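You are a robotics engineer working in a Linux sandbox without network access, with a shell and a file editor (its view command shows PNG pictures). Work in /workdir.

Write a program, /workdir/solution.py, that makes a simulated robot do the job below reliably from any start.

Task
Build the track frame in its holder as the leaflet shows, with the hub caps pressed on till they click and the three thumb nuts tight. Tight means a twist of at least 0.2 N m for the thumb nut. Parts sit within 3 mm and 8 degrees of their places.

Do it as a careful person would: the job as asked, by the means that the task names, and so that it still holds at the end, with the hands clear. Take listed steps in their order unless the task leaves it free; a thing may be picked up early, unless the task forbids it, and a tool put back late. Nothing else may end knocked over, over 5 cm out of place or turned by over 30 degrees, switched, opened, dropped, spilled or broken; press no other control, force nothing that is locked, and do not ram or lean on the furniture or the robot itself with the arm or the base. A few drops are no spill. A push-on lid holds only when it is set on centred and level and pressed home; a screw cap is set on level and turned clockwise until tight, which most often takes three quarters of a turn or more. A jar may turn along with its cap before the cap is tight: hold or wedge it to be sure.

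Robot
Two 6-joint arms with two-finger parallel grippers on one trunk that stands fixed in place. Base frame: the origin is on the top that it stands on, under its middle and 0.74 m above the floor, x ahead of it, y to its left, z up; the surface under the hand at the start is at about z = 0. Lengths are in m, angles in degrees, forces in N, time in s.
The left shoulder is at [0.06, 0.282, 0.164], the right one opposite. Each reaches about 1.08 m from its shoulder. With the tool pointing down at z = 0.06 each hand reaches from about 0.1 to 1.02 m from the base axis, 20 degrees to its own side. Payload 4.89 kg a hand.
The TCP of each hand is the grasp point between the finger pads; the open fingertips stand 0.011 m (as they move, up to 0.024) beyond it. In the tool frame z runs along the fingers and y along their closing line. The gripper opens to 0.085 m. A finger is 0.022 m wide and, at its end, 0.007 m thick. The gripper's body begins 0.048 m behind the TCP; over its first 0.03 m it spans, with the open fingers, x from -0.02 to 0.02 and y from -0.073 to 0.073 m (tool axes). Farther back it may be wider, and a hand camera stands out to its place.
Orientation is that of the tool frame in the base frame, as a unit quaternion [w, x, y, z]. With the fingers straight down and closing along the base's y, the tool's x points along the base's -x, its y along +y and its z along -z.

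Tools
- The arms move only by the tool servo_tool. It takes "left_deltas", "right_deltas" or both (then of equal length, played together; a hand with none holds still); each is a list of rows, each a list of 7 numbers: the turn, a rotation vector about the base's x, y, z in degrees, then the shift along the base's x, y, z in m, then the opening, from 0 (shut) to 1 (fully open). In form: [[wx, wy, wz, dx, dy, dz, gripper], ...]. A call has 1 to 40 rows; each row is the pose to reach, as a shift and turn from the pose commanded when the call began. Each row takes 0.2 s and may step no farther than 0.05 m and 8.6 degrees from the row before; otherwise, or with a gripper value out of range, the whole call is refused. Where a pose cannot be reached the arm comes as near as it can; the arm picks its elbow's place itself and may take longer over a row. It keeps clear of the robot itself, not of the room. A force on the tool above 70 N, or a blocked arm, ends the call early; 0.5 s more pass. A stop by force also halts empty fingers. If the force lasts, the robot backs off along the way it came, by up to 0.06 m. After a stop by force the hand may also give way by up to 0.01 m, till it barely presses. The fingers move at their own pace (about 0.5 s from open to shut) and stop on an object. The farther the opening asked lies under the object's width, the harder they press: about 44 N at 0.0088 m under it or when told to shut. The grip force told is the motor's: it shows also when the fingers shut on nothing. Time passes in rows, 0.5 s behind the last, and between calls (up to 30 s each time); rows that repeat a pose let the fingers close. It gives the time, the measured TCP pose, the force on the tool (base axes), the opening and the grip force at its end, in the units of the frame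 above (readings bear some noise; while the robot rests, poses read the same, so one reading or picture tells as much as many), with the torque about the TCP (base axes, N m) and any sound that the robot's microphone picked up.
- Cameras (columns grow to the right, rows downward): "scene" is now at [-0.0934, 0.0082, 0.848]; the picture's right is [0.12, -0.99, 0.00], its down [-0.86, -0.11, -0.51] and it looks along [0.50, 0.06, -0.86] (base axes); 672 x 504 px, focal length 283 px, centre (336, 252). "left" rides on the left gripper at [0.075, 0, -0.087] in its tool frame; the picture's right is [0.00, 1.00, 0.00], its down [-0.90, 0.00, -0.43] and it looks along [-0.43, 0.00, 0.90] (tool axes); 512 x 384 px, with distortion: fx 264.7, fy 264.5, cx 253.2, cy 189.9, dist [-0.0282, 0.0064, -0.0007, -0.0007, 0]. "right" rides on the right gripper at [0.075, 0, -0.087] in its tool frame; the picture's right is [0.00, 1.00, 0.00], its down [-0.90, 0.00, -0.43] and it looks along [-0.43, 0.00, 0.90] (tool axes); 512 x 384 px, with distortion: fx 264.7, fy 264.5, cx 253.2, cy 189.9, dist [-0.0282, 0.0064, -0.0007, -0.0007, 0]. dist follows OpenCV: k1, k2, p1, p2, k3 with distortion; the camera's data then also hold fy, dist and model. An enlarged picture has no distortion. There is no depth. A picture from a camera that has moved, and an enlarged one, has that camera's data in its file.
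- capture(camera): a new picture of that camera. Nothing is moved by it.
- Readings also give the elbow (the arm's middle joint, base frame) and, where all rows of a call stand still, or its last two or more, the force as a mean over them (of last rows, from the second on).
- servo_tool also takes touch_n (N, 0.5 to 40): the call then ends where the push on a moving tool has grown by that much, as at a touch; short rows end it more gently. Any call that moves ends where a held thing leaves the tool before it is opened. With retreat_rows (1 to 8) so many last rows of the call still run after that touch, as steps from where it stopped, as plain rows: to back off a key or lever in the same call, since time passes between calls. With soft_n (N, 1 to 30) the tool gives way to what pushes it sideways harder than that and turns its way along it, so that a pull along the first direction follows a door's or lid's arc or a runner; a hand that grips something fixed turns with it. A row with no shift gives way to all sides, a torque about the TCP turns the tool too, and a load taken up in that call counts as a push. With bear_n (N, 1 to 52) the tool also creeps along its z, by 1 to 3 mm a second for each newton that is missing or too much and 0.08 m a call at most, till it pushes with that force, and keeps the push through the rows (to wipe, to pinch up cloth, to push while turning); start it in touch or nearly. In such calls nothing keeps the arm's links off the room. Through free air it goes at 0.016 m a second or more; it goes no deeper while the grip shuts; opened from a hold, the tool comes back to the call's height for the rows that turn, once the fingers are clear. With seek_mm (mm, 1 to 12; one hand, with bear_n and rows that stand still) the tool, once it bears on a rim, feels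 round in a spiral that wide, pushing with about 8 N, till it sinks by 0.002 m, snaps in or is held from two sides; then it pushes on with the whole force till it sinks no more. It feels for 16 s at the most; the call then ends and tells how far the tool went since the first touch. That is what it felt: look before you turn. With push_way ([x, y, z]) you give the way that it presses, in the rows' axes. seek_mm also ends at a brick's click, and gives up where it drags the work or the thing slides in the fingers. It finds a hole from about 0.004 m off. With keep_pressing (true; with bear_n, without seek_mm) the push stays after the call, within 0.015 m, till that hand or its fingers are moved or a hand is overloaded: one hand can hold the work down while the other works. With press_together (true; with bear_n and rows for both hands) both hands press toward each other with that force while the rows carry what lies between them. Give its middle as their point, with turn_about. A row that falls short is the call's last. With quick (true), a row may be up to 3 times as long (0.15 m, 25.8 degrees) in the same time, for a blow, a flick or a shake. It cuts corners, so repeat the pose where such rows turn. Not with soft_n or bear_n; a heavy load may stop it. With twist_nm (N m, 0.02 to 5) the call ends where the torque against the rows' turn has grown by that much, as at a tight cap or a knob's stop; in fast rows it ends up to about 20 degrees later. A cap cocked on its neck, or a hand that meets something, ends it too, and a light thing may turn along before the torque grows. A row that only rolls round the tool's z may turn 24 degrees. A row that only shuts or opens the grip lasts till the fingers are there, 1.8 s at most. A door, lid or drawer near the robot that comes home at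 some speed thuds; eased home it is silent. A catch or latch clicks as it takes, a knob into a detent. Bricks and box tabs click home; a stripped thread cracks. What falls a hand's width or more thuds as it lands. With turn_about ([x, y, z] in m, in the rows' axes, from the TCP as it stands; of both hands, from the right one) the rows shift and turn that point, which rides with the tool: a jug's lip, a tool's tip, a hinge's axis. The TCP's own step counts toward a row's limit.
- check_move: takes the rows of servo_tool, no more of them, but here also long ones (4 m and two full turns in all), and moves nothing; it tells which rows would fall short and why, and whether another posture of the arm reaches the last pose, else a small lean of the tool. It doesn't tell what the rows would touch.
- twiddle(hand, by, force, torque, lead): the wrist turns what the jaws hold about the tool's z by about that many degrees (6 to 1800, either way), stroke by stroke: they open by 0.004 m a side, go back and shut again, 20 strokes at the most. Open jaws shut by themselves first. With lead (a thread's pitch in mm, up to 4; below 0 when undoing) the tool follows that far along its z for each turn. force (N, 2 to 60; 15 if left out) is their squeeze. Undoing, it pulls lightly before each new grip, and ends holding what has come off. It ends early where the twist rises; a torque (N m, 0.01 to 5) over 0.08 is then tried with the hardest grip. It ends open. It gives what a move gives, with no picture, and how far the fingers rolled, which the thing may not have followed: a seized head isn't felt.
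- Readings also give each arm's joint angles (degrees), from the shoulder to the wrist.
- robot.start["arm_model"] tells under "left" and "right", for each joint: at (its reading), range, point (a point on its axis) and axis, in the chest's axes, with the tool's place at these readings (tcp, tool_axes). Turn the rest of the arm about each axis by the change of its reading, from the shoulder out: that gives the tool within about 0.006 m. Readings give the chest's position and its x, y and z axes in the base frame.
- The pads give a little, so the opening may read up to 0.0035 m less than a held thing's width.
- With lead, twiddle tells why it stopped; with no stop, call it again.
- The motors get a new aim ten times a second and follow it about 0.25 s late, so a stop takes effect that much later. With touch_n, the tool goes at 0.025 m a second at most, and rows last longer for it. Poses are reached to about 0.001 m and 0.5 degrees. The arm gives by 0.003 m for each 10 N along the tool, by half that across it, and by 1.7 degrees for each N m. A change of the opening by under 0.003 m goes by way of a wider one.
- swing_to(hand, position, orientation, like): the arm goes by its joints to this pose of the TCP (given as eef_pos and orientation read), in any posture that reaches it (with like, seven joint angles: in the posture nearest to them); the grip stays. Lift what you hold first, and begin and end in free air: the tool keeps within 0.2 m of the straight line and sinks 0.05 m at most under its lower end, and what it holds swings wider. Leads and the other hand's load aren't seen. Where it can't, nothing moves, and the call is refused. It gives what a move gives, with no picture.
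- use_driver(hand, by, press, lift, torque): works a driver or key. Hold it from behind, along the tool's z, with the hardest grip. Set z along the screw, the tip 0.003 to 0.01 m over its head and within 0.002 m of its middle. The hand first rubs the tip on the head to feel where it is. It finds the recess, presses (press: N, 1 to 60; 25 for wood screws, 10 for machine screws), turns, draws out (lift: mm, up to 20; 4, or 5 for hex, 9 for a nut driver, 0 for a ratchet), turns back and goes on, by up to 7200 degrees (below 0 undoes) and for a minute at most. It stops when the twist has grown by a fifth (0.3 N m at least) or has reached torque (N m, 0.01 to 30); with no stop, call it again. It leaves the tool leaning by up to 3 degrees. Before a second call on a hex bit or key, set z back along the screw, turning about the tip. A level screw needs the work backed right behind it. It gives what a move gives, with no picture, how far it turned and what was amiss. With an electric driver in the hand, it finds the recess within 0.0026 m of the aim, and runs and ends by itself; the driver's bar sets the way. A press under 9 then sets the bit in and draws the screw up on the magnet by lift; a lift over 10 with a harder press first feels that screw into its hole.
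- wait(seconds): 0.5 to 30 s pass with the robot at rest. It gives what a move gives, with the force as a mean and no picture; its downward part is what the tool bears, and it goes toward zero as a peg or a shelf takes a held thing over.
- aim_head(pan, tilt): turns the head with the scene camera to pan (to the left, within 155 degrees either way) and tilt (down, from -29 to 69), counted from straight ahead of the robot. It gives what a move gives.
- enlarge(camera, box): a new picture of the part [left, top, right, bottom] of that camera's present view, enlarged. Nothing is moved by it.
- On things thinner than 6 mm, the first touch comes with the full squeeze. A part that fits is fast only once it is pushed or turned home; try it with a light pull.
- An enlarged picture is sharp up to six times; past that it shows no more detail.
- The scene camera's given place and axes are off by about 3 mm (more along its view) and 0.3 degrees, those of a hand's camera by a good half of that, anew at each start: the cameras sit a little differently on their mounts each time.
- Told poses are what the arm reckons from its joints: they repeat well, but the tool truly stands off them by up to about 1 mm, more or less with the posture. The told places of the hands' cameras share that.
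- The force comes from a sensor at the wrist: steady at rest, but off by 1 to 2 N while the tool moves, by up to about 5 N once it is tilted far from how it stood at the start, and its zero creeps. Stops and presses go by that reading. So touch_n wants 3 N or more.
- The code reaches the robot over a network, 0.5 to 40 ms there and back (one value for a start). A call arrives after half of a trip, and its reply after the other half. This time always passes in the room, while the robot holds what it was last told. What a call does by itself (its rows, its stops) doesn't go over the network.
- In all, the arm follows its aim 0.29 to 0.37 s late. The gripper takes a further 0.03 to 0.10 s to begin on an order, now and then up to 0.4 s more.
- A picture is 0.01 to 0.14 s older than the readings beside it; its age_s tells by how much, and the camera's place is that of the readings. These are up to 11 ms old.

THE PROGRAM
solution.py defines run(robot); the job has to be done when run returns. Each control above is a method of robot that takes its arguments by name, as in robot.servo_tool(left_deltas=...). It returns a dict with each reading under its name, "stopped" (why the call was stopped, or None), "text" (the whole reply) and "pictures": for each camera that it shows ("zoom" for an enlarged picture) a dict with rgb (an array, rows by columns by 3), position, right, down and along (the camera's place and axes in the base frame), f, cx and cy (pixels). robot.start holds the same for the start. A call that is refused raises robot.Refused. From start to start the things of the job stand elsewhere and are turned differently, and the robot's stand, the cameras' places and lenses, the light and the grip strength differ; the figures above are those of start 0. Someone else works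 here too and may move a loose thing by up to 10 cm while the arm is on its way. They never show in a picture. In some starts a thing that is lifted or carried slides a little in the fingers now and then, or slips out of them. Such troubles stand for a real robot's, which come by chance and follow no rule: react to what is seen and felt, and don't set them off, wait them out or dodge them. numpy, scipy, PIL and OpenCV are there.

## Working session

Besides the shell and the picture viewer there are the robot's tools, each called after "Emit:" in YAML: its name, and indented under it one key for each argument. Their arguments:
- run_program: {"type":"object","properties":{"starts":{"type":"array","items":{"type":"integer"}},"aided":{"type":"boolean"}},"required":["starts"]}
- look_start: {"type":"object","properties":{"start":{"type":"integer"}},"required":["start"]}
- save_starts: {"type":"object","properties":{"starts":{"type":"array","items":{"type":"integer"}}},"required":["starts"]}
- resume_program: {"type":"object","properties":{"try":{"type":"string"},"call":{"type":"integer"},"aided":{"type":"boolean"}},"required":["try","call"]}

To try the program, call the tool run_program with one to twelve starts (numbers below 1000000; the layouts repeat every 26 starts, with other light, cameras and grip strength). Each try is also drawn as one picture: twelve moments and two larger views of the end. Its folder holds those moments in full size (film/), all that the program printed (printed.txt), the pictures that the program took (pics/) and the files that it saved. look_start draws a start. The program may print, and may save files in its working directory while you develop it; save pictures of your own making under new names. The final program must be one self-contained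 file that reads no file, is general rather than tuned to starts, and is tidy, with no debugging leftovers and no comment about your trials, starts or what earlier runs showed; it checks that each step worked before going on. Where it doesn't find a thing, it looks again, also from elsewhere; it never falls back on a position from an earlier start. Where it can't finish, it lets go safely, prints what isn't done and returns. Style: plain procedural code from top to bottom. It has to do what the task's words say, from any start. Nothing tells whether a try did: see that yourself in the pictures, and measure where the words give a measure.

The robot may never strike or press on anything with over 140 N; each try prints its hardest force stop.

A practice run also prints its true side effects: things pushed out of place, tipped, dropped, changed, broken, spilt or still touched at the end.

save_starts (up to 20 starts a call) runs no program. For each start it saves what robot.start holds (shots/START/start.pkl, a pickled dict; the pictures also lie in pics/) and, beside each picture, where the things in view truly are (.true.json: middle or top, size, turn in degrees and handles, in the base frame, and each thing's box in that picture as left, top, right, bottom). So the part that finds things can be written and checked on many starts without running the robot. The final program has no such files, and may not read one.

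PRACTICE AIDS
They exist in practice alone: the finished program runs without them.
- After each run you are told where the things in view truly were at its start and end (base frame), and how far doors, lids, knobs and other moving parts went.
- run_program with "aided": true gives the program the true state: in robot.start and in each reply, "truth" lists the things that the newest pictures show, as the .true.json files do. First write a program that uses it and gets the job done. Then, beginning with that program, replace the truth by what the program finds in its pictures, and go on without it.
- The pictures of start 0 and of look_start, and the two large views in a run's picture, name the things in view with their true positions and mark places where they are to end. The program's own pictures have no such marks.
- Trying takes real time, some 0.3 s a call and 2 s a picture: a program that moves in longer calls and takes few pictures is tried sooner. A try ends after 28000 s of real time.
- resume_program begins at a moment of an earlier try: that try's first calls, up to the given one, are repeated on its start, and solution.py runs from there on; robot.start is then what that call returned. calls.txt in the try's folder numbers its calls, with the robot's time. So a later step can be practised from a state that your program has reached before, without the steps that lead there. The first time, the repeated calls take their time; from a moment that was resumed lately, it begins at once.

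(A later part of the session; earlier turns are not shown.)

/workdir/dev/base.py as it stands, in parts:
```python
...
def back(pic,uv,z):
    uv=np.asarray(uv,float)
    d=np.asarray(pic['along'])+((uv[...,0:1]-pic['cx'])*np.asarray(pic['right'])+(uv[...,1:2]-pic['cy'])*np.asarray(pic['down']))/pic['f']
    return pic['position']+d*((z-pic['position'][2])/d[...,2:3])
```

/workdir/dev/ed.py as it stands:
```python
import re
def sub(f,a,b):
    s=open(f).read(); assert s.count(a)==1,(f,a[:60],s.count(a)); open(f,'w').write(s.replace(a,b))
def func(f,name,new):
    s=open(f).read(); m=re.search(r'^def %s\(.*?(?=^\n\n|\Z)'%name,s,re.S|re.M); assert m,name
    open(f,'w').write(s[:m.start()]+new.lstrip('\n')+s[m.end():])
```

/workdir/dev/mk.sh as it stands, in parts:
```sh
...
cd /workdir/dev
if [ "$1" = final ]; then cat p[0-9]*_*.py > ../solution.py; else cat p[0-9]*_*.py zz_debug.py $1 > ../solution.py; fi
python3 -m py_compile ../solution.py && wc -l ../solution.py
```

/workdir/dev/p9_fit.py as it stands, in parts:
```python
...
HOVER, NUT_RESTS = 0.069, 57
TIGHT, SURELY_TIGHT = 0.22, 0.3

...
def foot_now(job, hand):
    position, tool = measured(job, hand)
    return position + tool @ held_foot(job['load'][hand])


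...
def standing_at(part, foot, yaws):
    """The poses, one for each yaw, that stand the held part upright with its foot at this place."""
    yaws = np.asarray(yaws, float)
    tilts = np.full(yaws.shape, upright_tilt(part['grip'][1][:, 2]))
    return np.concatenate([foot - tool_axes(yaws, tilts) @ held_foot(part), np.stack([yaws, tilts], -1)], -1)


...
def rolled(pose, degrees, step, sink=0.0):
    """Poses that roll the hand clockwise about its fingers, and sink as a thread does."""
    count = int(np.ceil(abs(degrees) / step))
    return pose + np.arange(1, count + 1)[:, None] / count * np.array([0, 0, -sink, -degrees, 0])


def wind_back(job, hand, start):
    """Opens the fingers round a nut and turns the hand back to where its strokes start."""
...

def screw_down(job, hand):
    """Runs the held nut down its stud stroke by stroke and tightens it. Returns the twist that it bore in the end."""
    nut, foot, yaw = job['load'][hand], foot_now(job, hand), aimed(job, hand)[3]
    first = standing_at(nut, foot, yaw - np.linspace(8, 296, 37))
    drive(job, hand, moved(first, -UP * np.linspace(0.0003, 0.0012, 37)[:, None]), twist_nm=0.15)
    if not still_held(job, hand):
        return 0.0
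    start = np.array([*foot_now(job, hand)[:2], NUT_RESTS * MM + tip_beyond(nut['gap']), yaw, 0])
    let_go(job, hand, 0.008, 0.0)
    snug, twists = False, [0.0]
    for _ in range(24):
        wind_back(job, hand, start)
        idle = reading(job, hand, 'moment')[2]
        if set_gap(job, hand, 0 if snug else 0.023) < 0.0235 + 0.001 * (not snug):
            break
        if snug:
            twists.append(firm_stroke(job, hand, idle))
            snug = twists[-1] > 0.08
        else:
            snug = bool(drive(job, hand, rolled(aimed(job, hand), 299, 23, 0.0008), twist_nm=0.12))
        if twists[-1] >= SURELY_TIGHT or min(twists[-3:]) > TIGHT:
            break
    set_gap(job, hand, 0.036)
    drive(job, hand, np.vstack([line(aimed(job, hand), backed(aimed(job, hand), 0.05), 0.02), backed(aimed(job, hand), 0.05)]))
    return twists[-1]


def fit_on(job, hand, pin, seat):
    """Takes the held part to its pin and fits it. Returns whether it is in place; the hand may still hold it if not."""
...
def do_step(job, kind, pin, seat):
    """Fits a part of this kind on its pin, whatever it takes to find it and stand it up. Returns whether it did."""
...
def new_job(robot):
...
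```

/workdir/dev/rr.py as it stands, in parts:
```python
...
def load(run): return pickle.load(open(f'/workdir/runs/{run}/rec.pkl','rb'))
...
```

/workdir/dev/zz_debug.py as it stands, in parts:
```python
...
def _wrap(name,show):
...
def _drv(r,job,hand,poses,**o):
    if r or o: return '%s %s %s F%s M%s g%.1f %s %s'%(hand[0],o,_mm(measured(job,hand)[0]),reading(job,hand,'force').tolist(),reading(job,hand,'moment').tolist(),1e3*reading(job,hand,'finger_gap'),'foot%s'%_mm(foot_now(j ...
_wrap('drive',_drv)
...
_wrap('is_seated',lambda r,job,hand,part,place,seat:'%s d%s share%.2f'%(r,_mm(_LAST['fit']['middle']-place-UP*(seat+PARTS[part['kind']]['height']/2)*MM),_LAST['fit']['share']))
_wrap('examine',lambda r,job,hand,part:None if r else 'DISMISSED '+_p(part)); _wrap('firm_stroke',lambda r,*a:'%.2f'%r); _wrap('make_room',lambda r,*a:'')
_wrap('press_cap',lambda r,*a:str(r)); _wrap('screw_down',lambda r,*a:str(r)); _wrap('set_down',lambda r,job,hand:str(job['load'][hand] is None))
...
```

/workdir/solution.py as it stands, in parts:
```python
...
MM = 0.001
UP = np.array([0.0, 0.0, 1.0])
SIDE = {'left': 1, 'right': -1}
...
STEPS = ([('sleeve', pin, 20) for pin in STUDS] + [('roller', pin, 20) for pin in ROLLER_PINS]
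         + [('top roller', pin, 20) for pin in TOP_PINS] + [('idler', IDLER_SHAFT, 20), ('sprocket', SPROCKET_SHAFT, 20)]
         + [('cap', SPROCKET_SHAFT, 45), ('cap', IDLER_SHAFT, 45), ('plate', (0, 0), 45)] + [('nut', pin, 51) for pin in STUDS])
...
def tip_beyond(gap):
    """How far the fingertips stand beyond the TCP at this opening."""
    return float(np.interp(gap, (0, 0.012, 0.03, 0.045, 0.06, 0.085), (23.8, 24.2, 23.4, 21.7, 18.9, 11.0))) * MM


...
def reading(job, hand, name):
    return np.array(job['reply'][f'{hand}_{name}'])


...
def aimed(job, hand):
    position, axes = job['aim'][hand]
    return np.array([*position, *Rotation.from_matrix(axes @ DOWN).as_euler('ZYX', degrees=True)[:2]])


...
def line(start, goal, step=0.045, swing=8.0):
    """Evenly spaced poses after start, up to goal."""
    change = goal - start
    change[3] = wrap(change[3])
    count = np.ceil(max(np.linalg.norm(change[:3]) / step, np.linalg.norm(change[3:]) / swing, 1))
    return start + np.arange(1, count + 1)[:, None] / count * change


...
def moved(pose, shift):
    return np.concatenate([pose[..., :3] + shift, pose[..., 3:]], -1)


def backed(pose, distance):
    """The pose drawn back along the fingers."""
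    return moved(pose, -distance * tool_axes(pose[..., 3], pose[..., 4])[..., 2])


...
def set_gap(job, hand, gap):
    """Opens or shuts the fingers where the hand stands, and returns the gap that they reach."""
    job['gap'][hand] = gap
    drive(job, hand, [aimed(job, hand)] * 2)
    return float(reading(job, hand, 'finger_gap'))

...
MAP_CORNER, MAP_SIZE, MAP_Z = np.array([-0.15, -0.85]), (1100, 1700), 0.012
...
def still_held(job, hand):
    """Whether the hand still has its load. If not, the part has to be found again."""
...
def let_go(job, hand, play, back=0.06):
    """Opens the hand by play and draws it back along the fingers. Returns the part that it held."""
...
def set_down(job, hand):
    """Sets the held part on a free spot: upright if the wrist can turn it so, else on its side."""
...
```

```bash
cd /workdir
cat dev/p8_grasp.py dev/p6_parts.py
```

```text
# ---------------------------------------------------------------- picking up and setting down
# A held part has its 'grip' (middle and axes in the tool's frame), the fingers' 'gap' and its 'points'.

TILTS = (-35.0, 55.0)
LOOK_BACK = 0.07


def upright_tilt(axis):
    """The tilt of the tool at which an axis, given in the tool's frame, points up."""
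    return float(np.degrees(np.arctan2(axis[0], -axis[2])))


def possible_tilt(tilt):
    return TILTS[0] - 5 < wrap(tilt) < TILTS[1] + 5


def grasp_choices(part):
    """Ways to grasp a part, as rows of the pose, the part's width, the opening and a cost.

    Best is a grasp along the part's axis. Next comes one from which it can be set down upright, then lying.
    """
    shape, plate, rows = PARTS[part['kind']], part['kind'] == 'plate', []
    half = (shape['height'] - shape['tip']) / 2 * MM
    for axis in [part['axes'][:, 2] * sign for sign in (1, -1) if sign == 1 or shape['either_way'] and part['axes'][2, 2] < 0.3]:
        centre = part['middle'] + axis * shape['tip'] / 2 * MM
        own = yaw_of(part['axes']) + 90 if plate else np.degrees(np.arctan2(axis[1], axis[0]))
        for yaw in np.concatenate([[own, own + 180], [] if plate else np.arange(-180.0, 180, 10)]):
            ahead, aside, up = axis @ turn(UP, yaw)
            lean = np.degrees(np.arctan2(ahead, up))
            if abs(aside) > (0.35 if plate else 0.14) or abs(aside) > 0.03 and abs(up) < 0.8:
                continue
            for tilt in {float(np.clip(np.round(lean, 1), *TILTS)), -35.0, -24.0, -12.0, 0.0, 12.0, 24.0, 35.0, 45.0, 55.0}:
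                left = wrap(tilt - lean)
                cost = (0 if abs(left) < 2 else 1 + abs(left) / 100 if possible_tilt(left)
                        else 2.5 if possible_tilt(left + 90) or possible_tilt(left - 90) else 3.5)
                if plate and abs(left) > 25:
                    continue
                for off, more in ((22, 0), (-22, 0.02)) if plate else ((0, 0), (4, 0.2), (-4, 0.2), (8, 0.35), (-8, 0.35)):
                    for depth, worse in ((half, 0), (0.6 * half, 0.2), (0.2 * half, 0.4), (-0.1 * half, 0.6))[:3 + plate]:
                        rows.append((*centre, yaw, tilt, off * MM, depth, shape['grip'] * MM, cost + more + worse + 2 * abs(aside)))
    if not plate and abs(part['axes'][2, 2]) < 0.2:
        own = np.degrees(np.arctan2(part['axes'][1, 2], part['axes'][0, 2]))
        rows += [(*part['middle'], own + yaw, tilt, 0, 0.6 * shape['radius'] * MM, shape['height'] * MM, 3 + abs(tilt) / 100)
                 for yaw in (90, -90) for tilt in (0, -20, 20, 35)]
    if not rows:
        return np.zeros((0, 8))
    rows = np.array(rows)
    beyond = np.array([tip_beyond(width) for width in rows[:, 7]]) - rows[:, 6]
    axes = tool_axes(rows[:, 3], rows[:, 4])
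    rows[:, :3] -= axes[:, :, 0] * rows[:, 5:6] + axes[:, :, 2] * beyond[:, None]
    tips = rows[:, 2] + axes[:, 2, 2] * (beyond + rows[:, 6]) - 0.011 * np.abs(axes[:, 2, 0])
    rows = rows[tips > 0.001]
    return np.vstack([np.column_stack([rows[:, :5], rows[:, 7], rows[:, 7] + play, rows[:, 8] + worse])
                      for play, worse in ((0.016, 0), (0.007, 0.25))])


def alike_grasps(one, other):
    """Whether two grasps (hand, pose) are much the same."""
    return one[0] == other[0] and np.abs(wrap(one[1] - other[1])[3:]).max() <= 25


def best_grasps(job, part):
    """A few grasps that have room, the best first: (cost, hand, pose, width, opening)."""
    choices, found = grasp_choices(part), []
    for cost in np.unique(np.round(choices[:, 7], 1)):
        if found and cost > min(grasp[0] for grasp in found):
            break
        level = choices[np.round(choices[:, 7], 1) == cost]
        for hand, (width, gap) in ((hand, pair) for hand in SIDE for pair in np.unique(level[:, 5:7], axis=0)):
            rows = level[(level[:, 5] == width) & (level[:, 6] == gap)]
            room = room_at(job, hand, rows[:, :5], gap, part)
            for back, opening, less in ((0, width, 0), (0.03, gap, 0), (LOOK_BACK, gap, 0.006)):
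                rows, room = rows[room > 0.0012], room[room > 0.0012]
                if len(rows):
                    room = np.minimum(room, room_at(job, hand, backed(rows[:, :5], back), opening, part) - less)
            far = np.linalg.norm(part['middle'] - base_of(hand)) + 0.8 * part.get('tried by', []).count(hand)
            for row, free in zip(rows[room > 0.0012], room[room > 0.0012]):
                effort = 0.06 * (hand != job['active']) + max(far - 0.55, 0) + 0.0006 * abs(wrap(row[3] - aimed(job, hand)[3]))
                effort += 0.4 * sum(alike_grasps((hand, row[:5]), failed) for failed in part.get('failed grasps', []))
                found.append((row[7] + 60 * max(0.008 - free, 0) + effort, hand, row[:5], width, gap))
    found.sort(key=lambda grasp: grasp[0])
    few = []
    for grasp in found:
        if len(few) < 4 and not any(alike_grasps(grasp[1:3], other[1:3]) for other in few):
            few.append(grasp)
    return few


def reach_over(job, part):
    """Takes a hand to a little short of its grasp on the part. Returns the hand, the grasp's pose and width, or None."""
    for _, hand, pose, width, gap in best_grasps(job, part):
        job['gap'][hand] = gap
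        if go(job, hand, backed(pose, LOOK_BACK)) is None:
            return hand, pose, width
    return None


def hold(job, hand, part, middle, axes):
    """Notes where the part sits in the hand."""
    position, tool = measured(job, hand)
    part.update(middle=middle, axes=axes, grip=((middle - position) @ tool, tool.T @ axes))
    part.update(gap=float(reading(job, hand, 'finger_gap')), points=(part_points(part) - position) @ tool)
    job['load'][hand] = part


def still_held(job, hand):
    """Whether the hand still has its load. If not, the part has to be found again."""
    part = job['load'][hand]
    if part and ('left the tool' in (job['reply']['stopped'] or '') or reading(job, hand, 'finger_gap') < 0.45 * part['gap']):
        job['load'][hand], job['lost'] = None, True
        job['gap'][hand] = float(reading(job, hand, 'finger_gap')) + 0.004
        job['dropped'].add(part['kind'])
        job['barren'] = []
        forget(job, part)
    return job['load'][hand] is not None


def pick_up(job, part):
    """Looks at the part from close by, grasps it and lifts it. Returns the hand that holds it, or None."""
    kind, ready = part['kind'], reach_over(job, part)
    hand = ready[0] if ready else go_to_see(job, SIDE, part['middle'], 0.19)
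    if hand is None or not examine(job, hand, part) or part['kind'] != kind:
        return None
    ready = reach_over(job, part)
    if ready is None:
        return None
    hand, pose, width = ready
    drive(job, hand, line(aimed(job, hand), backed(pose, 0.035)))
    drive(job, hand, line(aimed(job, hand), pose, 0.005), touch_n=7)
    opening = job['gap'][hand]
    gap = set_gap(job, hand, 0) if np.linalg.norm(measured(job, hand)[0] - pose[:3]) < 0.003 else opening
    if 0.72 * width - 0.001 < gap < width + 0.004:
        position, tool = measured(job, hand)
        axes = part['axes']
        if kind != 'plate' and abs(axes[:, 2] @ tool[:, 1]) < 0.7:
            axis = unit(axes[:, 2] - tool[:, 1] * (axes[:, 2] @ tool[:, 1]))
            flip = PARTS[kind]['either_way'] and not possible_tilt(upright_tilt(axis @ tool))
            axes = axes_along(-axis if flip else axis)
        hold(job, hand, part, part['middle'] - tool[:, 1] * ((part['middle'] - position) @ tool[:, 1]), axes)
        shift(job, hand, UP * 0.012)
        return hand if still_held(job, hand) else None
    set_gap(job, hand, opening)
    drive(job, hand, line(aimed(job, hand), backed(pose, LOOK_BACK), 0.02))
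    part['failed grasps'] = part.get('failed grasps', []) + [(hand, pose)]
    part['misses'] = part.get('misses', 0) + (gap < 0.5 * width)
    if part['misses'] >= 3:
        dismiss(job, part)
    return None


def let_go(job, hand, play, back=0.06):
    """Opens the hand by play and draws it back along the fingers. Returns the part that it held."""
    part = job['load'][hand]
    position, tool = measured(job, hand)
    part.update(middle=position + tool @ part['grip'][0], axes=tool @ part['grip'][1], examined=False, score=0.8)
    job['gap'][hand], job['load'][hand] = part['gap'] + play, None
    drive(job, hand, [np.concatenate([position, aimed(job, hand)[3:]])] * 3)
    poses = line(aimed(job, hand), backed(aimed(job, hand), back), 0.02)
    drive(job, hand, np.vstack([poses, poses[-1]]))
    mend_aim(job, hand)
    return part


def free_spots(job, hand, radius):
    """Places on the bare table within easy reach of the hand, those with room and near the hand first."""
    x, y = MAP_X[::20, ::20], MAP_Y[::20, ::20]
    far = np.hypot(x - base_of(hand)[0], y - base_of(hand)[1])
    good = (under(table_box(job), -0.08) & ~job['unseen'])[::20, ::20] & (far > 0.32) & (far < 0.68) & (x > 0.18)
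    good &= np.hypot(x - base_of(OTHER[hand])[0], y - base_of(OTHER[hand])[1]) > 0.3
    spots = np.column_stack([x[good], y[good], np.zeros(good.sum())])
    solids = fixed_solids(job) + [part_solid(part) for part in job['parts'] if part is not job['load'][hand]]
    room = np.min([from_solid(spots, solid) for solid in solids], 0) - radius
    cost = np.linalg.norm(spots - aimed(job, hand)[:3], axis=1) + 12 * np.maximum(0.055 - room, 0)
    return spots[room > 0.012][np.argsort(cost[room > 0.012])]


def set_down(job, hand):
    """Sets the held part on a free spot: upright if the wrist can turn it so, else on its side."""
    part = job['load'][hand]
    shape, axis = PARTS[part['kind']], part['grip'][1][:, 2]
    ways = [upright_tilt(axis) + more for more in ((0, 180, 90, -90) if shape['either_way'] else (0, 90, -90, 180))]
    tilt = 0.0 if abs(axis[1]) > 0.7 else next(float(np.clip(wrap(way), *TILTS)) for way in ways if possible_tilt(way))
    yaws = aimed(job, hand)[3] + np.array((0, 30, -30, 60, -60, 90, -90, 120, -120, 150, -150, 180.0))
    axes = tool_axes(yaws, np.full(len(yaws), tilt))
    height = max(-(part['points'] @ axes[0][2]).min(), 0.001 - (tool_points(part['gap'])[0] @ axes[0][2]).min())
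    for spot in free_spots(job, hand, shape.get('radius', 112) * MM)[:60:2]:
        poses = np.column_stack([(spot - axes @ part['grip'][0])[:, :2], np.full(len(yaws), height), yaws, np.full(len(yaws), tilt)])
        room = np.min([room_at(job, hand, moved(poses, UP * 0.002), part['gap'] + 0.014), room_at(job, hand, moved(poses, UP * 0.02)),
                       room_at(job, hand, backed(poses, 0.06), part['gap'] + 0.014)], 0)
        for pose in poses[room > 0.008][:1]:
            stopped = go(job, hand, moved(pose, UP * 0.02))
            if not stopped:
                drive(job, hand, line(aimed(job, hand), moved(pose, -UP * 0.001), 0.003), touch_n=4)
            if not still_held(job, hand):
                return
            if not stopped:
                let_go(job, hand, 0.014)
                return

# ---------------------------------------------------------------- finding the parts
# A part is a dict: kind, middle, axes and the score of its best sighting. It is 'sure' once it was seen whole and
# well, 'examined' once it was measured from close by and 'fitted' once it is on the frame.

WITHIN_REACH = (MAP_X > 0.04) | (np.abs(np.abs(MAP_Y) - 0.2) < 0.1)


def part_points(part, margin=0.0):
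    """Points whose hull covers a part."""
    middle, axes, half = part_solid(part)
    if part['kind'] == 'plate':
        return surface_points((middle, axes, half + margin), 0.009)
    rim = circle(0, half[0] + margin, 20)[0]
    return middle + np.vstack([rim + UP * sign * (half[1] + margin) for sign in (-1, 1)]) @ part['axes'].T


def box_points(boxes, margin):
    return [surface_points((middle, axes, half + margin), 0.03) for middle, axes, half in boxes]


def uncovered(chart, clouds):
    """The map's pixels that none of these convex clouds of points covers."""
    mask = np.ones(MAP_SIZE, np.uint8)
    for points in clouds:
        paint_out(mask, chart, points)
    return mask > 0


def cover(chart, mask, part):
    """The share of a part's picture that lies in the mask, and how well the two fit each other."""
    hull = cv2.convexHull(np.round(project(chart, part_points(part))).astype(np.int32))[:, 0]
    low, high = hull.min(0) - 6, hull.max(0) + 7
    if low.min() < 0 or (high > MAP_SIZE[::-1]).any():
        return 0.0, 0.0
    near = mask[low[1]:high[1], low[0]:high[0]]
    within = cv2.fillConvexPoly(np.zeros(near.shape, np.uint8), hull - low, 1)
    both, around = (near & (within > 0)).sum(), cv2.dilate(within, disc(11)) > 0
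    return both / within.sum(), both / (near & around | (within > 0)).sum()


def ground_under(job, place):
    """The height of what a round part would stand on there."""
    boxes = job['board'][:1] + [placed(box, *job['frame']) for box in HOLDER]
    boxes += [part_solid(part) for part in job['parts'] if part['kind'] == 'plate']
    tops = [middle[2] + half[2] for middle, axes, half in boxes if (np.abs((place - middle) @ axes)[:2] < half[:2]).all()]
    return max(tops, default=0.0)


def resting_poses(kind):
    """The ways that a round part can rest on a level top: its axis and the height of its middle."""
    shape = PARTS[kind]
    poses = [(axis, shape['height'] / 2 * MM) for axis in ([UP] if shape['either_way'] else [UP, -UP])]
    return poses + [(heading(yaw), shape['radius'] * MM) for yaw in range(0, 180 if shape['either_way'] else 360, 15)]


def name_patch(job, chart, odd, pixel, kinds):
    """The part that best explains the odd patch at this pixel. Of a shiny sleeve little looks odd."""
    tries = []
    for kind in kinds:
        for axis, height in resting_poses(kind):
            level, axes = ground_under(job, onto_level(chart, pixel, MAP_Z)) + height, axes_along(axis)
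            spans = LEVEL * (0.016 if kind in ('sleeve', 'idler', 'sprocket') else 0.011)
            middle, edges = best_place([chart], PARTS[kind], onto_level(chart, pixel, level), axes, spans, 0.001)
            part = dict(kind=kind, middle=middle, axes=axes, edges=edges)
            fit = cover(chart, odd, part)[1]
            tries.append((edges + 0.5 * (min(3 * fit, 0.6) if kind == 'sleeve' else fit) + 0.06 * (axis[2] > 0), part))
    return max(tries, key=lambda found: found[0], default=(0.0, None))


def find_round_parts(job, chart, changed=None):
    """The round parts that lie about on a map, and the mask of where any part would have shown.

    On the holder only what is yellow, red or has changed since the last survey stands out.
    """
    searched = chart['clear'] & WITHIN_REACH & under(table_box(job), -0.01)
    searched &= uncovered(chart, box_points(job['leaflet'][:1], 0.004))
    plain = uncovered(chart, box_points([placed(HOLDER[0], *job['frame'])] + job['rests'], 0.004))
    built = uncovered(chart, box_points([placed(box_between((-35, -184, 12), (35, 184, 66)), *job['frame'])], 0))
    built &= uncovered(chart, [part_points(part, 0.005) for part in job['parts'] if part['kind'] == 'plate'])
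    odd = built & (chart['yellow'] | chart['red'] | plain & ~chart['table'] & ~chart['wood'])
    if changed is not None:
        odd |= changed & ~(plain & built)
    odd = opened(closed(opened(odd & searched, 3), 7), 5)
    searched &= plain & built
    left, parts = odd.astype(np.uint8), []
    for _ in range(40):
        _, radius, _, pixel = cv2.minMaxLoc(cv2.distanceTransform(left, cv2.DIST_L2, 5))
        if radius < 2.8:
            break
        near = np.hypot(*np.mgrid[-30:31, -30:31]) <= radius + 1
        colour = next((name for name in COLOURED
                       if cv2.getRectSubPix(chart[name].view(np.uint8), (61, 61), pixel)[near].mean() > 0.25), 'dark')
        kinds = [kind for kind in COLOURED[colour] if 0.3 < radius / PARTS[kind]['radius'] < 1.9]
        score, part = name_patch(job, chart, odd, pixel, kinds)
        cv2.circle(left, pixel, int(radius) + 4, 0, -1)
        if score > 0.8 and part['edges'] > 0.5 and not any(overlapping(part, other) for other in parts):
            paint_out(left, chart, part_points(part, 0.004))
            parts.append(dict(part, score=score, examined=False, sure=score > 0.97 and cover(chart, searched, part)[0] > 0.9))
    return parts, searched


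def overlapping(part, other):
    radii = PARTS[part['kind']]['radius'] + PARTS[other['kind']]['radius']
    return np.linalg.norm(part['middle'] - other['middle']) < (radii / 2 + 9) * MM


def apart(part, other):
    return np.linalg.norm(part['middle'] - other['middle']) > 0.009


def find_plate(job, chart):
    """The plate is the long yellow patch; its holes tell which way round it lies."""
    yellow = chart['yellow'] & under(table_box(job)) & uncovered(chart, box_points(job['leaflet'][:1], 0.004))
    pixel, yaw, contrast = best_rectangle(yellow, (56, 220), 8)
    if contrast < 0.5:
        return None
    tries = []
    for axes in (turn(UP, yaw + more + half) for more in (-1.5, 0, 1.5) for half in (0, 180)):
        tries.append((*best_place([chart], PARTS['plate'], onto_level(chart, pixel, 0.015), axes, LEVEL * 0.009, 0.001), axes))
    middle, edges, axes = max(tries, key=lambda found: found[1])
    fit = fit_body([chart], PARTS['plate'], middle, axes, LEVEL * 0.002, [UP], (2.0, 1.5, 1.0))
    return dict(kind='plate', middle=fit['middle'], axes=fit['axes'], score=edges, sure=True, examined=False)


def loose_parts(job):
    return [part for part in job['parts'] if 'fitted' not in part and all(part is not load for load in job['load'].values())]


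def forget(job, part):
    job['parts'] = [other for other in job['parts'] if other is not part]


def dismiss(job, part):
    """Forgets a part that is not where it seemed to be. If that was sure, someone has moved it."""
    forget(job, part)
    job['barren'].append(part['middle'])
    job['lost'] |= bool(part['sure'])


def loose_round_parts(job):
    return [part for part in loose_parts(job) if part['kind'] != 'plate']


def update_parts(job, chart, changed=None, keep=None):
    """Brings the list of parts up to what a map shows. A part that it misses is first doubted, then forgotten."""
    found, searched = find_round_parts(job, chart, changed)
    known = loose_round_parts(job)
    for part in (part for part in known if part is not keep):
        new = max((new for new in found if overlapping(part, new)), key=lambda new: new['score'], default=None)
        if new and (new['sure'], new['score']) > (part['sure'], part['score']):
            part.update(new)
        elif not new and cover(chart, searched, part)[0] > 0.95:
            if not part['sure']:
                forget(job, part)
            part.update(sure=False, examined=False, score=0.8)
    for new in found:
        barren = not new['sure'] and any(np.linalg.norm(new['middle'] - place) < 0.014 for place in job['barren'])
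        if not barren and not any(overlapping(part, new) for part in known):
            job['parts'].append(new)
    kept = []
    for part in sorted(loose_round_parts(job), key=lambda part: (part is not keep, not part['sure'], -part['score'])):
        if any(overlapping(part, other) and not (part['examined'] and apart(part, other)) for other in kept):
            forget(job, part)
        else:
            kept.append(part)
    job['unseen'] &= ~cv2.erode(searched.view(np.uint8), disc(31)).view(bool)


def lacking(job, kind):
    """Whether fewer parts of this kind are known for sure than the leaflet asks for."""
    return sum(part['kind'] == kind and part['sure'] for part in job['parts']) < sum(step[0] == kind for step in STEPS)


def used_up(job, kind):
    return sum(part['kind'] == kind and 'fitted' in part for part in job['parts']) == sum(step[0] == kind for step in STEPS)


def on_holder(job, part):
    return (np.abs((part['middle'] - job['frame'][0]) @ job['frame'][1])[:2] < HOLDER[0][2][:2]).all()
```

```bash
cd /workdir; cat dev/p7_look.py
```

```text
# ---------------------------------------------------------------- looking

CAMERA_AT = np.array([0.075, 0, -0.087])
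CAMERA_ALONG = unit((-0.43, 0, 0.9))


def as_view(picture):
    u, _, vt = np.linalg.svd(np.column_stack([picture[name] for name in ('right', 'down', 'along')]))
    view = dict(rgb=np.ascontiguousarray(picture['rgb']), eye=np.array(picture['position'], float), axes=u @ vt,
                f=picture['f'], centre=np.array([picture['cx'], picture['cy']]) - 0.5)
    if 'dist' in picture:
        lens, plain = (np.array([[view['f'], 0, view['centre'][0]], [0, fy, view['centre'][1]], [0, 0, 1]])
                       for fy in (picture['fy'], view['f']))
        view['rgb'] = cv2.undistort(view['rgb'], lens, np.array(picture['dist'], float), None, plain)
    return view


def hand_view(job, hand, position, axes):
    """The view that a hand's camera has at this pose of the tool, with a stale picture."""
    lens = job['lens'][hand]
    blocks = finger_boxes(float(reading(job, hand, 'finger_gap'))) + palm_boxes()[:1]
    return dict(lens, eye=position + axes @ lens['eye'], axes=axes @ lens['axes'],
                blocks=[placed(box, position, axes) for box in blocks])


def look(job, camera, box=None):
    """A new view from a camera, of all that it sees or of a box in its picture."""
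    if box is None:
        view = as_view(call(job, 'capture', camera=camera)['pictures'][camera])
    else:
        view = as_view(call(job, 'enlarge', camera=camera, box=[float(edge) for edge in box])['pictures']['zoom'])
    if camera == 'scene':
        return dict(view, eye=view['eye'] + job['mount'][camera])
    position, axes = measured(job, camera)
    return dict(view, eye=view['eye'] + axes @ job['mount'][camera], blocks=hand_view(job, camera, position, axes)['blocks'])


def look_at(job, hand, place, radius):
    """An enlarged view of a ball round this place."""
    view = hand_view(job, hand, *measured(job, hand))
    size = np.array(view['rgb'].shape[1::-1], float)
    half = size / size[1] * np.clip(view['f'] * radius / np.linalg.norm(place - view['eye']), size[1] / 12, size[1] / 2.1)
    middle = np.clip(project(view, place), half, size - half)
    return look(job, hand, (*(middle - half), *(middle + half)))


def hand_map(job, hand, tiles=1):
    """The map of what a hand's camera sees, from so many pictures each way."""
    size = np.array(job['lens'][hand]['rgb'].shape[1::-1], float)
    boxes = [(*(size * 0.46 * corner), *(size * (0.46 * np.array(corner) + 0.54))) for corner in np.ndindex(2, 2)]
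    return table_map([look(job, hand, box) for box in (boxes if tiles > 1 else [None])], robot_bodies(job, 0.003))


def scene_map(job, pan=0.0):
    """The map of what the head's camera sees, with both arms parked."""
    for hand in sorted(SIDE, key=lambda hand: hand != job['active']):
        park(job, hand)
    job['reply'] = call(job, 'aim_head', pan=pan, tilt=62)
    views = [look(job, 'scene')]
    size = np.array(views[0]['rgb'].shape[1::-1], float)
    for corner in [(u, v) for v in (-0.32, 0.06) for u in (-0.77, -0.26, 0.25)]:
        low = np.maximum(views[0]['centre'] + views[0]['f'] * np.array(corner), 0)
        views.append(look(job, 'scene', (*low, *np.minimum(low + views[0]['f'] * np.array((0.52, 0.39)), size))))
    return table_map(views, robot_bodies(job, 0.008))


def changes_since(job, chart):
    """Where the head's map differs from the one that is kept for comparison, but for what was fitted since."""
    rgb, fitted = job['before']
    now, before = (np.log(cv2.GaussianBlur(image, (0, 0), 1.0).astype(np.float32) + 12) for image in (chart['rgb'], rgb))
    change = now - before
    change -= np.median(change[chart['table']][::9], 0)
    since = [part_points(part, 0.003) for part in job['parts'] if part.get('fitted', 0) > fitted]
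    return (np.abs(change).max(2) > 0.3) & uncovered(chart, since)


def survey(job, keep=False):
    """Finds anew, with the head, what stands on the table. With keep, later surveys are compared with this one."""
    chart = scene_map(job)
    find_fixtures(job, chart)
    if not used_up(job, 'plate'):
        plate = find_plate(job, chart)
        job['parts'] = [part for part in job['parts'] if part['kind'] != 'plate'] + ([plate] if plate else [])
        if plate and not job['rests']:
            job['rests'] = [placed(box, plate['middle'], plate['axes']) for box in RESTS]
    job['unseen'] = under(table_box(job), -0.03) & WITHIN_REACH & (MAP_X > 0)
    job['unseen'] &= (np.hypot(MAP_X - 0.06, np.abs(MAP_Y) - 0.42) > 0.09) & ((MAP_X > 0.08) | (np.abs(MAP_Y) > 0.07))
    taken = [placed(HOLDER[0], *job['frame'])] + [part_solid(part) for part in job['parts'] if part['kind'] == 'plate']
    for box, margin in [(box, 0.016) for box in taken + job['rests']] + [(box, 0.062) for box in job['leaflet'][1:2]]:
        job['unseen'] &= ~under(box, margin)
    update_parts(job, chart, None if keep else changes_since(job, chart))
    if keep:
        job['before'] = chart['rgb'], sum('fitted' in part for part in job['parts'])
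    job['lost'] = False


def in_sight(job, hand, pose, points, margin):
    """Which of the points the hand's camera would see from this pose."""
    view = hand_view(job, hand, pose[:3], tool_axes(*pose[3:]))
    seen = inside(view, project(view, points), 25) & ((points - view['eye']) @ view['axes'][:, 2] > 0)
    seen &= np.linalg.norm((points - view['eye'])[:, :2], axis=1) < 1.2 * view['eye'][2]
    for middle, axes, half in view['blocks'] + job['leaflet'][:1] + HEAD_POST:
        seen &= ~hidden_by_box(view['eye'], points, (middle, axes, half + margin / 2))
    along = points + np.linspace(0, 0.7, 8)[:, None, None] * (view['eye'] - points)
    for link in arm_links(hand, pose)[:4] + arm_links(OTHER[hand], PARKED[OTHER[hand]])[:4]:
        seen &= (from_link(along, link) > margin).all(0)
    return seen


def go_to_see(job, hands, place, distance, points=None, unlike=None):
    """Takes one of the hands to where its camera sees the place and most of the points, from another side than
    the eye unlike. Returns that hand, or None."""
    yaws, tilts = (grid.ravel() for grid in np.meshgrid(np.arange(-180.0, 180, 30), (-30.0, -15, 0, 20, 38, 54)))
    choices = []
    for hand, far in ((hand, far) for hand in hands for far in (distance, 1.35 * distance)):
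        poses = np.column_stack([place - tool_axes(yaws, tilts) @ (CAMERA_AT + far * CAMERA_ALONG), yaws, tilts])
        for pose in poses[(room_at(job, hand, poses) > 0.012) & (poses[:, 2] > 0.065)]:
            seen = in_sight(job, hand, pose, np.vstack([place, place if points is None else points]), 0.016)
            back = tool_axes(*pose[3:]) @ -CAMERA_ALONG
            worth = seen.mean() + 0.3 * back[2] - far - 0.0005 * abs(wrap(pose[3] - aimed(job, hand)[3]))
            worth -= 0.25 * np.linalg.norm(place - base_of(hand))
            if unlike is not None:
                worth += min(angle_between(back, unit(unlike - place)), 45) / 60
            if seen[0]:
                choices.append((worth + 0.05 * (hand == job['active']), hand, pose))
    for _, hand, pose in sorted(choices, key=lambda choice: -choice[0])[:4]:
        if go(job, hand, pose) is None:
            return hand
    return None


def search(job, kind):
    """Looks with the hands, at doubtful parts and at what has not been seen, till no part of this kind is lacking."""
    from_frame = np.hypot(MAP_X - job['frame'][0][0], MAP_Y - job['frame'][0][1])
    for _ in range(24):
        if kind == 'plate' or not lacking(job, kind):
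            break
        depth = cv2.distanceTransform(job['unseen'].view(np.uint8), cv2.DIST_L2, 5)
        doubts = [(part['score'] + 0.15 * (part['kind'] == kind) + 0.1 * (part['axes'][2, 2] > 0.9 or kind in job['dropped'])
                   + 0.3 * (on_holder(job, part) and kind in job['dropped']) - part['sure'], part)
                  for part in loose_round_parts(job) if not part['examined']
                  and (not part['sure'] or part['kind'] != kind and part['kind'] in alike(kind) and depth.max() < 6)]
        worth, part = max(doubts, key=lambda doubt: doubt[0], default=(0, None))
        if part and (worth > 1.1 or depth.max() < 24):
            hand = go_to_see(job, SIDE, part['middle'], 0.19)
            part['examined'] = True
            if hand:
                examine(job, hand, part)
        elif depth.max() >= 6:
            spot = np.unravel_index((np.minimum(depth, 45) - 60 * from_frame - 99 * (depth < 5)).argmax(), MAP_SIZE)
            away = np.hypot(MAP_X - MAP_X[spot], MAP_Y - MAP_Y[spot])
            near = (job['unseen'] & (away < 0.25))[::20, ::20]
            points = np.column_stack([MAP_X[::20, ::20][near], MAP_Y[::20, ::20][near], np.full(near.sum(), MAP_Z)])
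            hand = go_to_see(job, SIDE, np.array([MAP_X[spot], MAP_Y[spot], MAP_Z]), 0.27, points)
            if hand:
                update_parts(job, hand_map(job, hand, 2))
            job['unseen'] &= away > 0.035
        else:
            break
    for part in loose_round_parts(job):
        if on_holder(job, part) and not part['sure'] and part['kind'] != 'nut' and not lacking(job, kind):
            forget(job, part)


def fit_standing(job, views, part, kind):
    """The fit of a part of this kind that stands at about the part's place; one that was dropped may be head down."""
    shape, pixel = PARTS[kind], project(views[0], part['middle'])
    grounds = {ground_under(job, part['middle'] + 0.014 * heading(yaw)) for yaw in (0, 90, 180, 270)}
    ways = [np.eye(3)] + [DOWN] * (kind in job['dropped'] and not shape['either_way'])
    fits = []
    for ground, axes in ((ground, axes) for ground in grounds for axes in ways):
        start = onto_level(views[0], pixel, ground + shape['height'] / 2 * MM)
        start, _ = best_place(views, shape, start, axes, LEVEL * 0.018, 0.0006)
        fit = fit_body(views, shape, start, axes, np.diag((0.001, 0.001, 0.0003)), LEVEL * 0.7)
        fits.append(dict(fit, kind=kind, axes=axes))
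    return max(fits, key=lambda fit: fit['share'])


def fit_any_way(views, middle, kinds, span):
    """The best fit of a round part of one of these kinds, however it lies, from views of two sides."""
    heights = np.linspace(-1, 1, 130)
    axes = list(np.sqrt(1 - heights ** 2)[:, None] * np.array([heading(137.5 * k) for k in range(130)]) + heights[:, None] * UP)
    axes += [heading(yaw) for yaw in range(0, 360, 12)]
    fits = []
    for kind in kinds:
        tries = [(*best_place(views, PARTS[kind], middle, axes_along(axis), np.eye(3) * span, span / 14), axes_along(axis))
                 for axis in axes if axis[2] >= 0 or not PARTS[kind]['either_way']]
        for start, _, own in sorted(tries, key=lambda found: -found[1])[:6]:
            fit = fit_body(views, PARTS[kind], start, own, np.eye(3) * 0.002, own.T[:2] * 10, (2.0, 1.5, 1.0, 0.7, 0.5, 0.35, 0.3))
            fits.append(dict(fit, kind=kind))
    best = max(fits, key=lambda fit: fit['share'] - 4 / np.sqrt(fit['count'] + 1))
    axis = best['axes'][:, 2] * (np.sign(best['axes'][2, 2] + 1e-9) if PARTS[best['kind']]['either_way'] else 1)
    return dict(best, axes=axes_along(axis))


def fit_plate(job, hand, plate):
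    """The plate's place from its holes, on its rests or off them."""
    views = [look(job, hand), look_at(job, hand, plate['middle'], 0.07)]
    fits = []
    for level in (plate['middle'][2], 0.003, 0.009, 0.015):
        start = onto_level(views[0], project(views[0], plate['middle']), level)
        start, _ = best_place(views[:1], PARTS['plate'], start, plate['axes'], LEVEL * 0.014, 0.0008)
        fits.append(fit_body(views, PARTS['plate'], start, plate['axes'], np.eye(3) * 0.003, np.eye(3) * 2,
                             (3.0, 2.0, 1.5, 1.0, 0.7, 0.5, 0.35)))
    return dict(max(fits, key=lambda fit: fit['share']), kind='plate')


def colour_fits(chart, part):
    """Whether a part has the colour of its kind on a map."""
    shares = {colour: cover(chart, chart[colour], part)[0] for colour in ('red', 'yellow')}
    return all(share > 0.1 if part['kind'] in COLOURED[colour] else share < 0.6 for colour, share in shares.items())


def identify(job, hand, part, chart):
    """The fit of whatever round part is at this part's place, or None. One that does not stand is seen from two sides."""
    radius = PARTS[part['kind']]['radius'] * MM + 0.024
    views = [look_at(job, hand, part['middle'], radius)]
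    others = [kind for kind in PARTS if kind not in ('plate', part['kind']) and not used_up(job, kind)]
    for kinds in ([] if used_up(job, part['kind']) else [part['kind']], others):
        fits = [fit_standing(job, views, part, kind) for kind in kinds]
        fits = [fit for fit in fits if fit['share'] > (0.76 if kinds is others else 0.7) and fit['count'] > 60
                and colour_fits(chart, fit) and (kinds is not others or overlapping(fit, part))]
        if fits:
            return max(fits, key=lambda fit: fit['share'])
    if cover(chart, chart['table'] | chart['wood'], part)[0] > 0.9 and part['kind'] != 'sleeve':
        return None
    if go_to_see(job, [hand], part['middle'], 0.19, unlike=views[0]['eye']):
        views.append(look_at(job, hand, part['middle'], radius))
    kinds = [kind for kind in alike(part['kind']) if not used_up(job, kind) and (kind == part['kind'] or lacking(job, kind))]
    fit = fit_any_way(views, part['middle'], kinds, 0.016) if kinds else None
    return fit if fit and fit['share'] > 0.55 and colour_fits(chart, fit) else None


def examine(job, hand, part):
    """Takes a close look at a loose part and at what stands round it. Returns whether the part is there."""
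    chart = hand_map(job, hand)
    fit = fit_plate(job, hand, part) if part['kind'] == 'plate' else identify(job, hand, part, chart)
    there = fit is not None and fit['share'] > 0.5 and not any(
        'fitted' in other and other['kind'] == fit['kind'] and not apart(other, fit) for other in job['parts'])
    if there:
        part.update(kind=fit['kind'], middle=fit['middle'], axes=fit['axes'], score=2.0, sure=True, examined=True)
    else:
        dismiss(job, part)
    update_parts(job, chart, keep=part)
    return there


def calibrate(job, hand):
    """Looks at the frame's pins from three sides: that tells where the frame is and how the camera sits."""
    seen, yaws, tools = [], [], []
    for yaw in (-90.0, 0.0, 90.0, 45.0, -45.0, 135.0, -135.0):
        if len(seen) == 3 or go(job, hand, np.array([*frame_point(job, (0, 0), 115), yaw, 0])):
            continue
        wide, close = look(job, hand), look_at(job, hand, frame_point(job, (0, 0), 52), 0.055)
        middle, _ = best_place([wide], PINS, *job['frame'], LEVEL * 0.016, 0.0007)
        fit = fit_body([wide], PINS, middle, job['frame'][1], np.eye(3) * 0.003, [UP * 2], (3.0, 2.0, 1.5, 1.0, 0.7, 0.5))
        fit = fit_body([close], PINS, fit['middle'], fit['axes'], np.eye(3) * 0.002, (), (0.7, 0.5, 0.35, 0.3))
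        if fit['share'] > 0.5:
            seen.append(fit['middle'])
            yaws.append(yaw_of(fit['axes'] @ job['frame'][1].T))
            tools.append(measured(job, hand)[1])
    if len(seen) < 2:
        return False
    rows = np.vstack([np.hstack([LEVEL.T, -axes]) for axes in tools])
    solution = np.linalg.lstsq(rows, np.concatenate(seen), rcond=None)[0]
    job['frame'] = np.array([*solution[:2], 0]), turn(UP, np.mean(yaws)) @ job['frame'][1]
    job['mount'][hand] = job['mount'][hand] + solution[2:]
    return True
```

```bash
cd /workdir/dev; python3 - <<'E'
from ed import *
import re
f='p9_fit.py'
s=open(f).read()
s=re.sub(r'^def firm_stroke\(.*?(?=^def screw_down)','',s,flags=re.S|re.M)
open(f,'w').write(s)
sub(f,"TIGHT, SURELY_TIGHT = 0.22, 0.3","SNUG, TIGHT, SURELY_TIGHT = 0.11, 0.21, 0.28")
func(f,'screw_down','''
def screw_down(job, hand):
    """Runs the held nut down its stud and tightens it, stroke by stroke. Returns the most twist that it bore at rest.

    The strokes run to their end, with the fingers slipping on a tight nut: a stop would turn the hand back.
    """
    nut, foot, yaw = job['load'][hand], foot_now(job, hand), aimed(job, hand)[3]
    first = standing_at(nut, foot, yaw - np.linspace(8, 296, 37))
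    drive(job, hand, moved(first, -UP * np.linspace(0.0003, 0.0012, 37)[:, None]), twist_nm=0.15)
    if not still_held(job, hand):
        return 0.0
    start = np.array([*foot_now(job, hand)[:2], NUT_RESTS * MM + tip_beyond(nut['gap']), yaw, 0])
    let_go(job, hand, 0.008, 0.0)
    idle, twists = [], [0.0]
    for _ in range(22):
        wind_back(job, hand, start)
        idle.append(reading(job, hand, 'moment')[2])
        if set_gap(job, hand, 0) < 0.0235:
            break
        drive(job, hand, rolled(aimed(job, hand), 299, 23, 0.0008))
        twists.append(reading(job, hand, 'moment')[2] - np.mean(idle))
        snug, tight = (sum(twist > level for twist in twists) for level in (SNUG, TIGHT))
        if snug >= 2 and twists[-1] > SURELY_TIGHT or snug >= 6 and tight >= 2 or snug >= 11:
            break
    set_gap(job, hand, 0.036)
    drive(job, hand, np.vstack([line(aimed(job, hand), backed(aimed(job, hand), 0.05), 0.02), backed(aimed(job, hand), 0.05)]))
    return max(twists)
''')
sub('zz_debug.py',"_wrap('firm_stroke',lambda r,*a:'%.2f'%r); ","")
sub('zz_debug.py',"    if r or o: return","    if r or o or len(poses)==13 and job['gap'][hand]==0 and not job['load'][hand]: return")
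E
cat > res.py <<'E'
"""python3 res.py RUN CALL TAG [extra.py]: build solution.py that goes on from a job dump (use resume_program RUN CALL)."""
import sys,pickle,base64,glob,gzip
run,call,tag=sys.argv[1],int(sys.argv[2]),sys.argv[3]
jobs=pickle.load(open(f'/workdir/runs/{run}/jobs.pkl','rb'))
src=''.join(open(f).read() for f in sorted(glob.glob('/workdir/dev/p[0-9]*_*.py')))
src+='''
import gzip,base64,pickle
_JOB=%r
def resumed(robot):
    job=new_job.__globals__['_nj0'](robot); return job
def _load(robot):
    job=pickle.loads(gzip.decompress(base64.b64decode(_JOB))); job['robot']=robot
    job['before']=np.zeros((*MAP_SIZE,3),np.uint8),99
    _J['job']=job; return job
def run(robot):
    job=_load(robot); left=list(STEPS)[sum('fitted' in p for p in job['parts']):]
    hand=next((h for h in SIDE if job['load'][h]),None)
    if 'HOOK' in globals() and HOOK(job,left,hand): return
    if hand:
        if fit_on(job,hand,*left[0][1:]): left.pop(0)
        elif job['load'][hand]: set_down(job,hand)
    for _ in range(NSTEPS):
        if left and do_step(job,*left[0]): left.pop(0)
        else: break
    print('left',len(left),[p.get('fast') for p in job['parts'] if 'fast' in p])
NSTEPS=18
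'''%base64.b64encode(jobs[call,tag])
src+=open('/workdir/dev/zz_debug.py').read()
src+="\nchanges_since=lambda job,chart,_f=changes_since: None if job['before'][1]==99 else _f(job,chart)\n"
for x in sys.argv[4:]: src+='\n'+(open(x).read() if x.endswith('.py') else x)+'\n'
open('/workdir/solution.py','w').write(src); compile(src,'s','exec')
E
cat > e9.py <<'E'
_d=drive
def drive(job,hand,poses,**o):
    r=_d(job,hand,poses,**o)
    if len(poses)==13 and job['gap'][hand]==0 and not job['load'][hand]:
        t=job['robot'].capture(camera=hand).get('truth',[]); p=aimed(job,hand)
        print('M',reading(job,hand,'moment')[2],'F',reading(job,hand,'force').tolist(),r and r[:30],job['sounds'],[(x['yaw'],x['centre'][2]) for x in t if 'nut' in x['name'] and np.hypot(*(x['centre'][:2]-p[:2]))<.02])
    return r
E
python3 - <<'E'
import pickle
for k in (0,8,7,2,4):
    j=pickle.load(open(f'/workdir/runs/012_start{k}/jobs.pkl','rb')); print(k,[x for x in j if x[0]>380 and x[1]=='fit_on'])
E
```

```text
0 [(383, 'fit_on'), (407, 'fit_on'), (436, 'fit_on'), (507, 'fit_on'), (583, 'fit_on')]
8 [(387, 'fit_on'), (402, 'fit_on'), (640, 'fit_on'), (883, 'fit_on')]
7 [(397, 'fit_on'), (420, 'fit_on'), (449, 'fit_on'), (590, 'fit_on'), (732, 'fit_on')]
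2 [(387, 'fit_on'), (411, 'fit_on'), (639, 'fit_on'), (935, 'fit_on')]
4 [(390, 'fit_on'), (414, 'fit_on'), (443, 'fit_on'), (505, 'fit_on')]
```

```bash
cd /workdir/dev; grep -n "do_step" ../runs/012_start8/log.txt | tail -5 | cut -c1-120; python3 res.py 012_start8 402 fit_on e9.py NSTEPS=0
```

```text
183: 434.3 #347 do_step ('cap', (0, 152), 45) True ================ cpu3.1
194: 455.2 #368 do_step ('plate', (0, 0), 45) True ================ 
355: 968.3 #631 do_step ('nut', (10, -95), 51) True ================ cpu9.0
511:1453.2 #875 do_step ('nut', (10, 0), 51) True ================ cpu3.7
667:1934.3 #1118 do_step ('nut', (10, 95), 51) True ================ 
```

Emit:
resume_program:
  try: "012_start8"
  call: 402
  aided: true

```text
start 8: the program ran to its end; ended at 644 s after 85 calls; force stops 0; side effects: none; picture: runs/017_start8/film.png
truly, at the start (base frame, m): black track roller middle [0.355, 0.393, 0.012], turned -74.0 degrees; black track roller middle [0.232, 0.141, 0.012], turned -104.0 degrees; black track roller middle [0.213, 0.364, 0.012], turned 179.0 degrees; black track roller middle [0.609, 0.375, 0.012], turned 158.0 degrees; black track roller middle [0.465, 0.388, 0.012], turned -92.0 degrees; yellow top roller middle [0.336, 0.252, 0.012], turned -171.0 degrees; yellow top roller middle [0.172, 0.015, 0.012], turned 102.0 degrees; idler wheel middle [0.521, 0.163, 0.012], turned 82.0 degrees; red sprocket middle [0.169, -0.088, 0.012], turned -55.0 degrees; spacer sleeve middle [0.47, -0.498, 0.013], turned -137.0 degrees; spacer sleeve middle [0.197, -0.387, 0.013], turned -94.0 degrees; spacer sleeve middle [0.528, -0.277, 0.013], turned 114.0 degrees; outer plate middle [0.474, -0.022, 0.015], turned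 -91.0 degrees; thumb nut middle [0.472, -0.239, 0.007], turned -170.0 degrees; thumb nut middle [0.301, -0.358, 0.007], turned 125.0 degrees; hub cap middle [0.491, -0.358, 0.008], turned -19.0 degrees
truly, at the end (base frame, m): black track roller middle [0.336, -0.044, 0.032], turned -29.0 degrees; black track roller middle [0.336, -0.088, 0.032], turned -104.0 degrees; black track roller middle [0.336, -0.001, 0.032], turned -175.0 degrees; black track roller middle [0.336, 0.087, 0.032], turned 160.0 degrees; black track roller middle [0.336, 0.043, 0.032], turned -89.0 degrees; yellow top roller middle [0.375, -0.048, 0.032], turned 177.0 degrees; yellow top roller middle [0.375, 0.047, 0.032], turned 100.0 degrees; idler wheel middle [0.355, 0.151, 0.032], turned 82.0 degrees; red sprocket middle [0.355, -0.152, 0.032], turned -87.0 degrees; spacer sleeve middle [0.365, -0.095, 0.032], turned -93.0 degrees; outer plate middle [0.356, 0.0, 0.048], turned -90.0 degrees; thumb nut middle [0.39, -0.491, 0.007], turned 169.0 degrees; thumb nut middle [0.472, -0.239, 0.007], turned -170.0 degrees; thumb nut middle [0.365, -0.095, 0.058], turned -166.0 degrees; hub cap middle [0.356, 0.152, 0.053], turned -19.0 degrees; hub cap middle [0.355, -0.152, 0.052], turned -25.0 degrees
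M 0.02 F [1.7, 2.6, 0.7] None  [(-7.0, 0.062)]
M 0.02 F [1.0, 4.2, 0.9] None  [(54.0, 0.061)]
M 0.04 F [-1.1, 4.5, 1.9] None  [(115.0, 0.061)]
M 0.03 F [2.4, 2.1, 1.1] None  [(175.0, 0.06)]
M 0.03 F [-0.8, 3.9, 0.9] None  [(-123.0, 0.059)]
M 0.02 F [1.8, 3.7, 0.6] None  [(-62.0, 0.058)]
M 0.15 F [-0.1, 3.4, 1.1] None  [(-159.0, 0.058)]
M 0.19 F [-1.4, 4.2, 1.3] None  [(-162.0, 0.058)]
M 0.22 F [0.2, 3.9, 1.0] None  [(-164.0, 0.058)]
M 0.22 F [-0.7, 3.8, 1.4] None  [(-165.0, 0.058)]
M 0.18 F [-0.2, 3.8, 0.4] None  [(-166.0, 0.058)]
M 0.17 F [-1.4, 4.7, 0.7] None  [(-166.0, 0.058)]
left 2 [np.True_, True, True]
```

```bash
cd /workdir/dev; python3 res.py 012_start0 436 fit_on e9.py NSTEPS=0 "SURELY_TIGHT=9"
```

```text
(no output)
```

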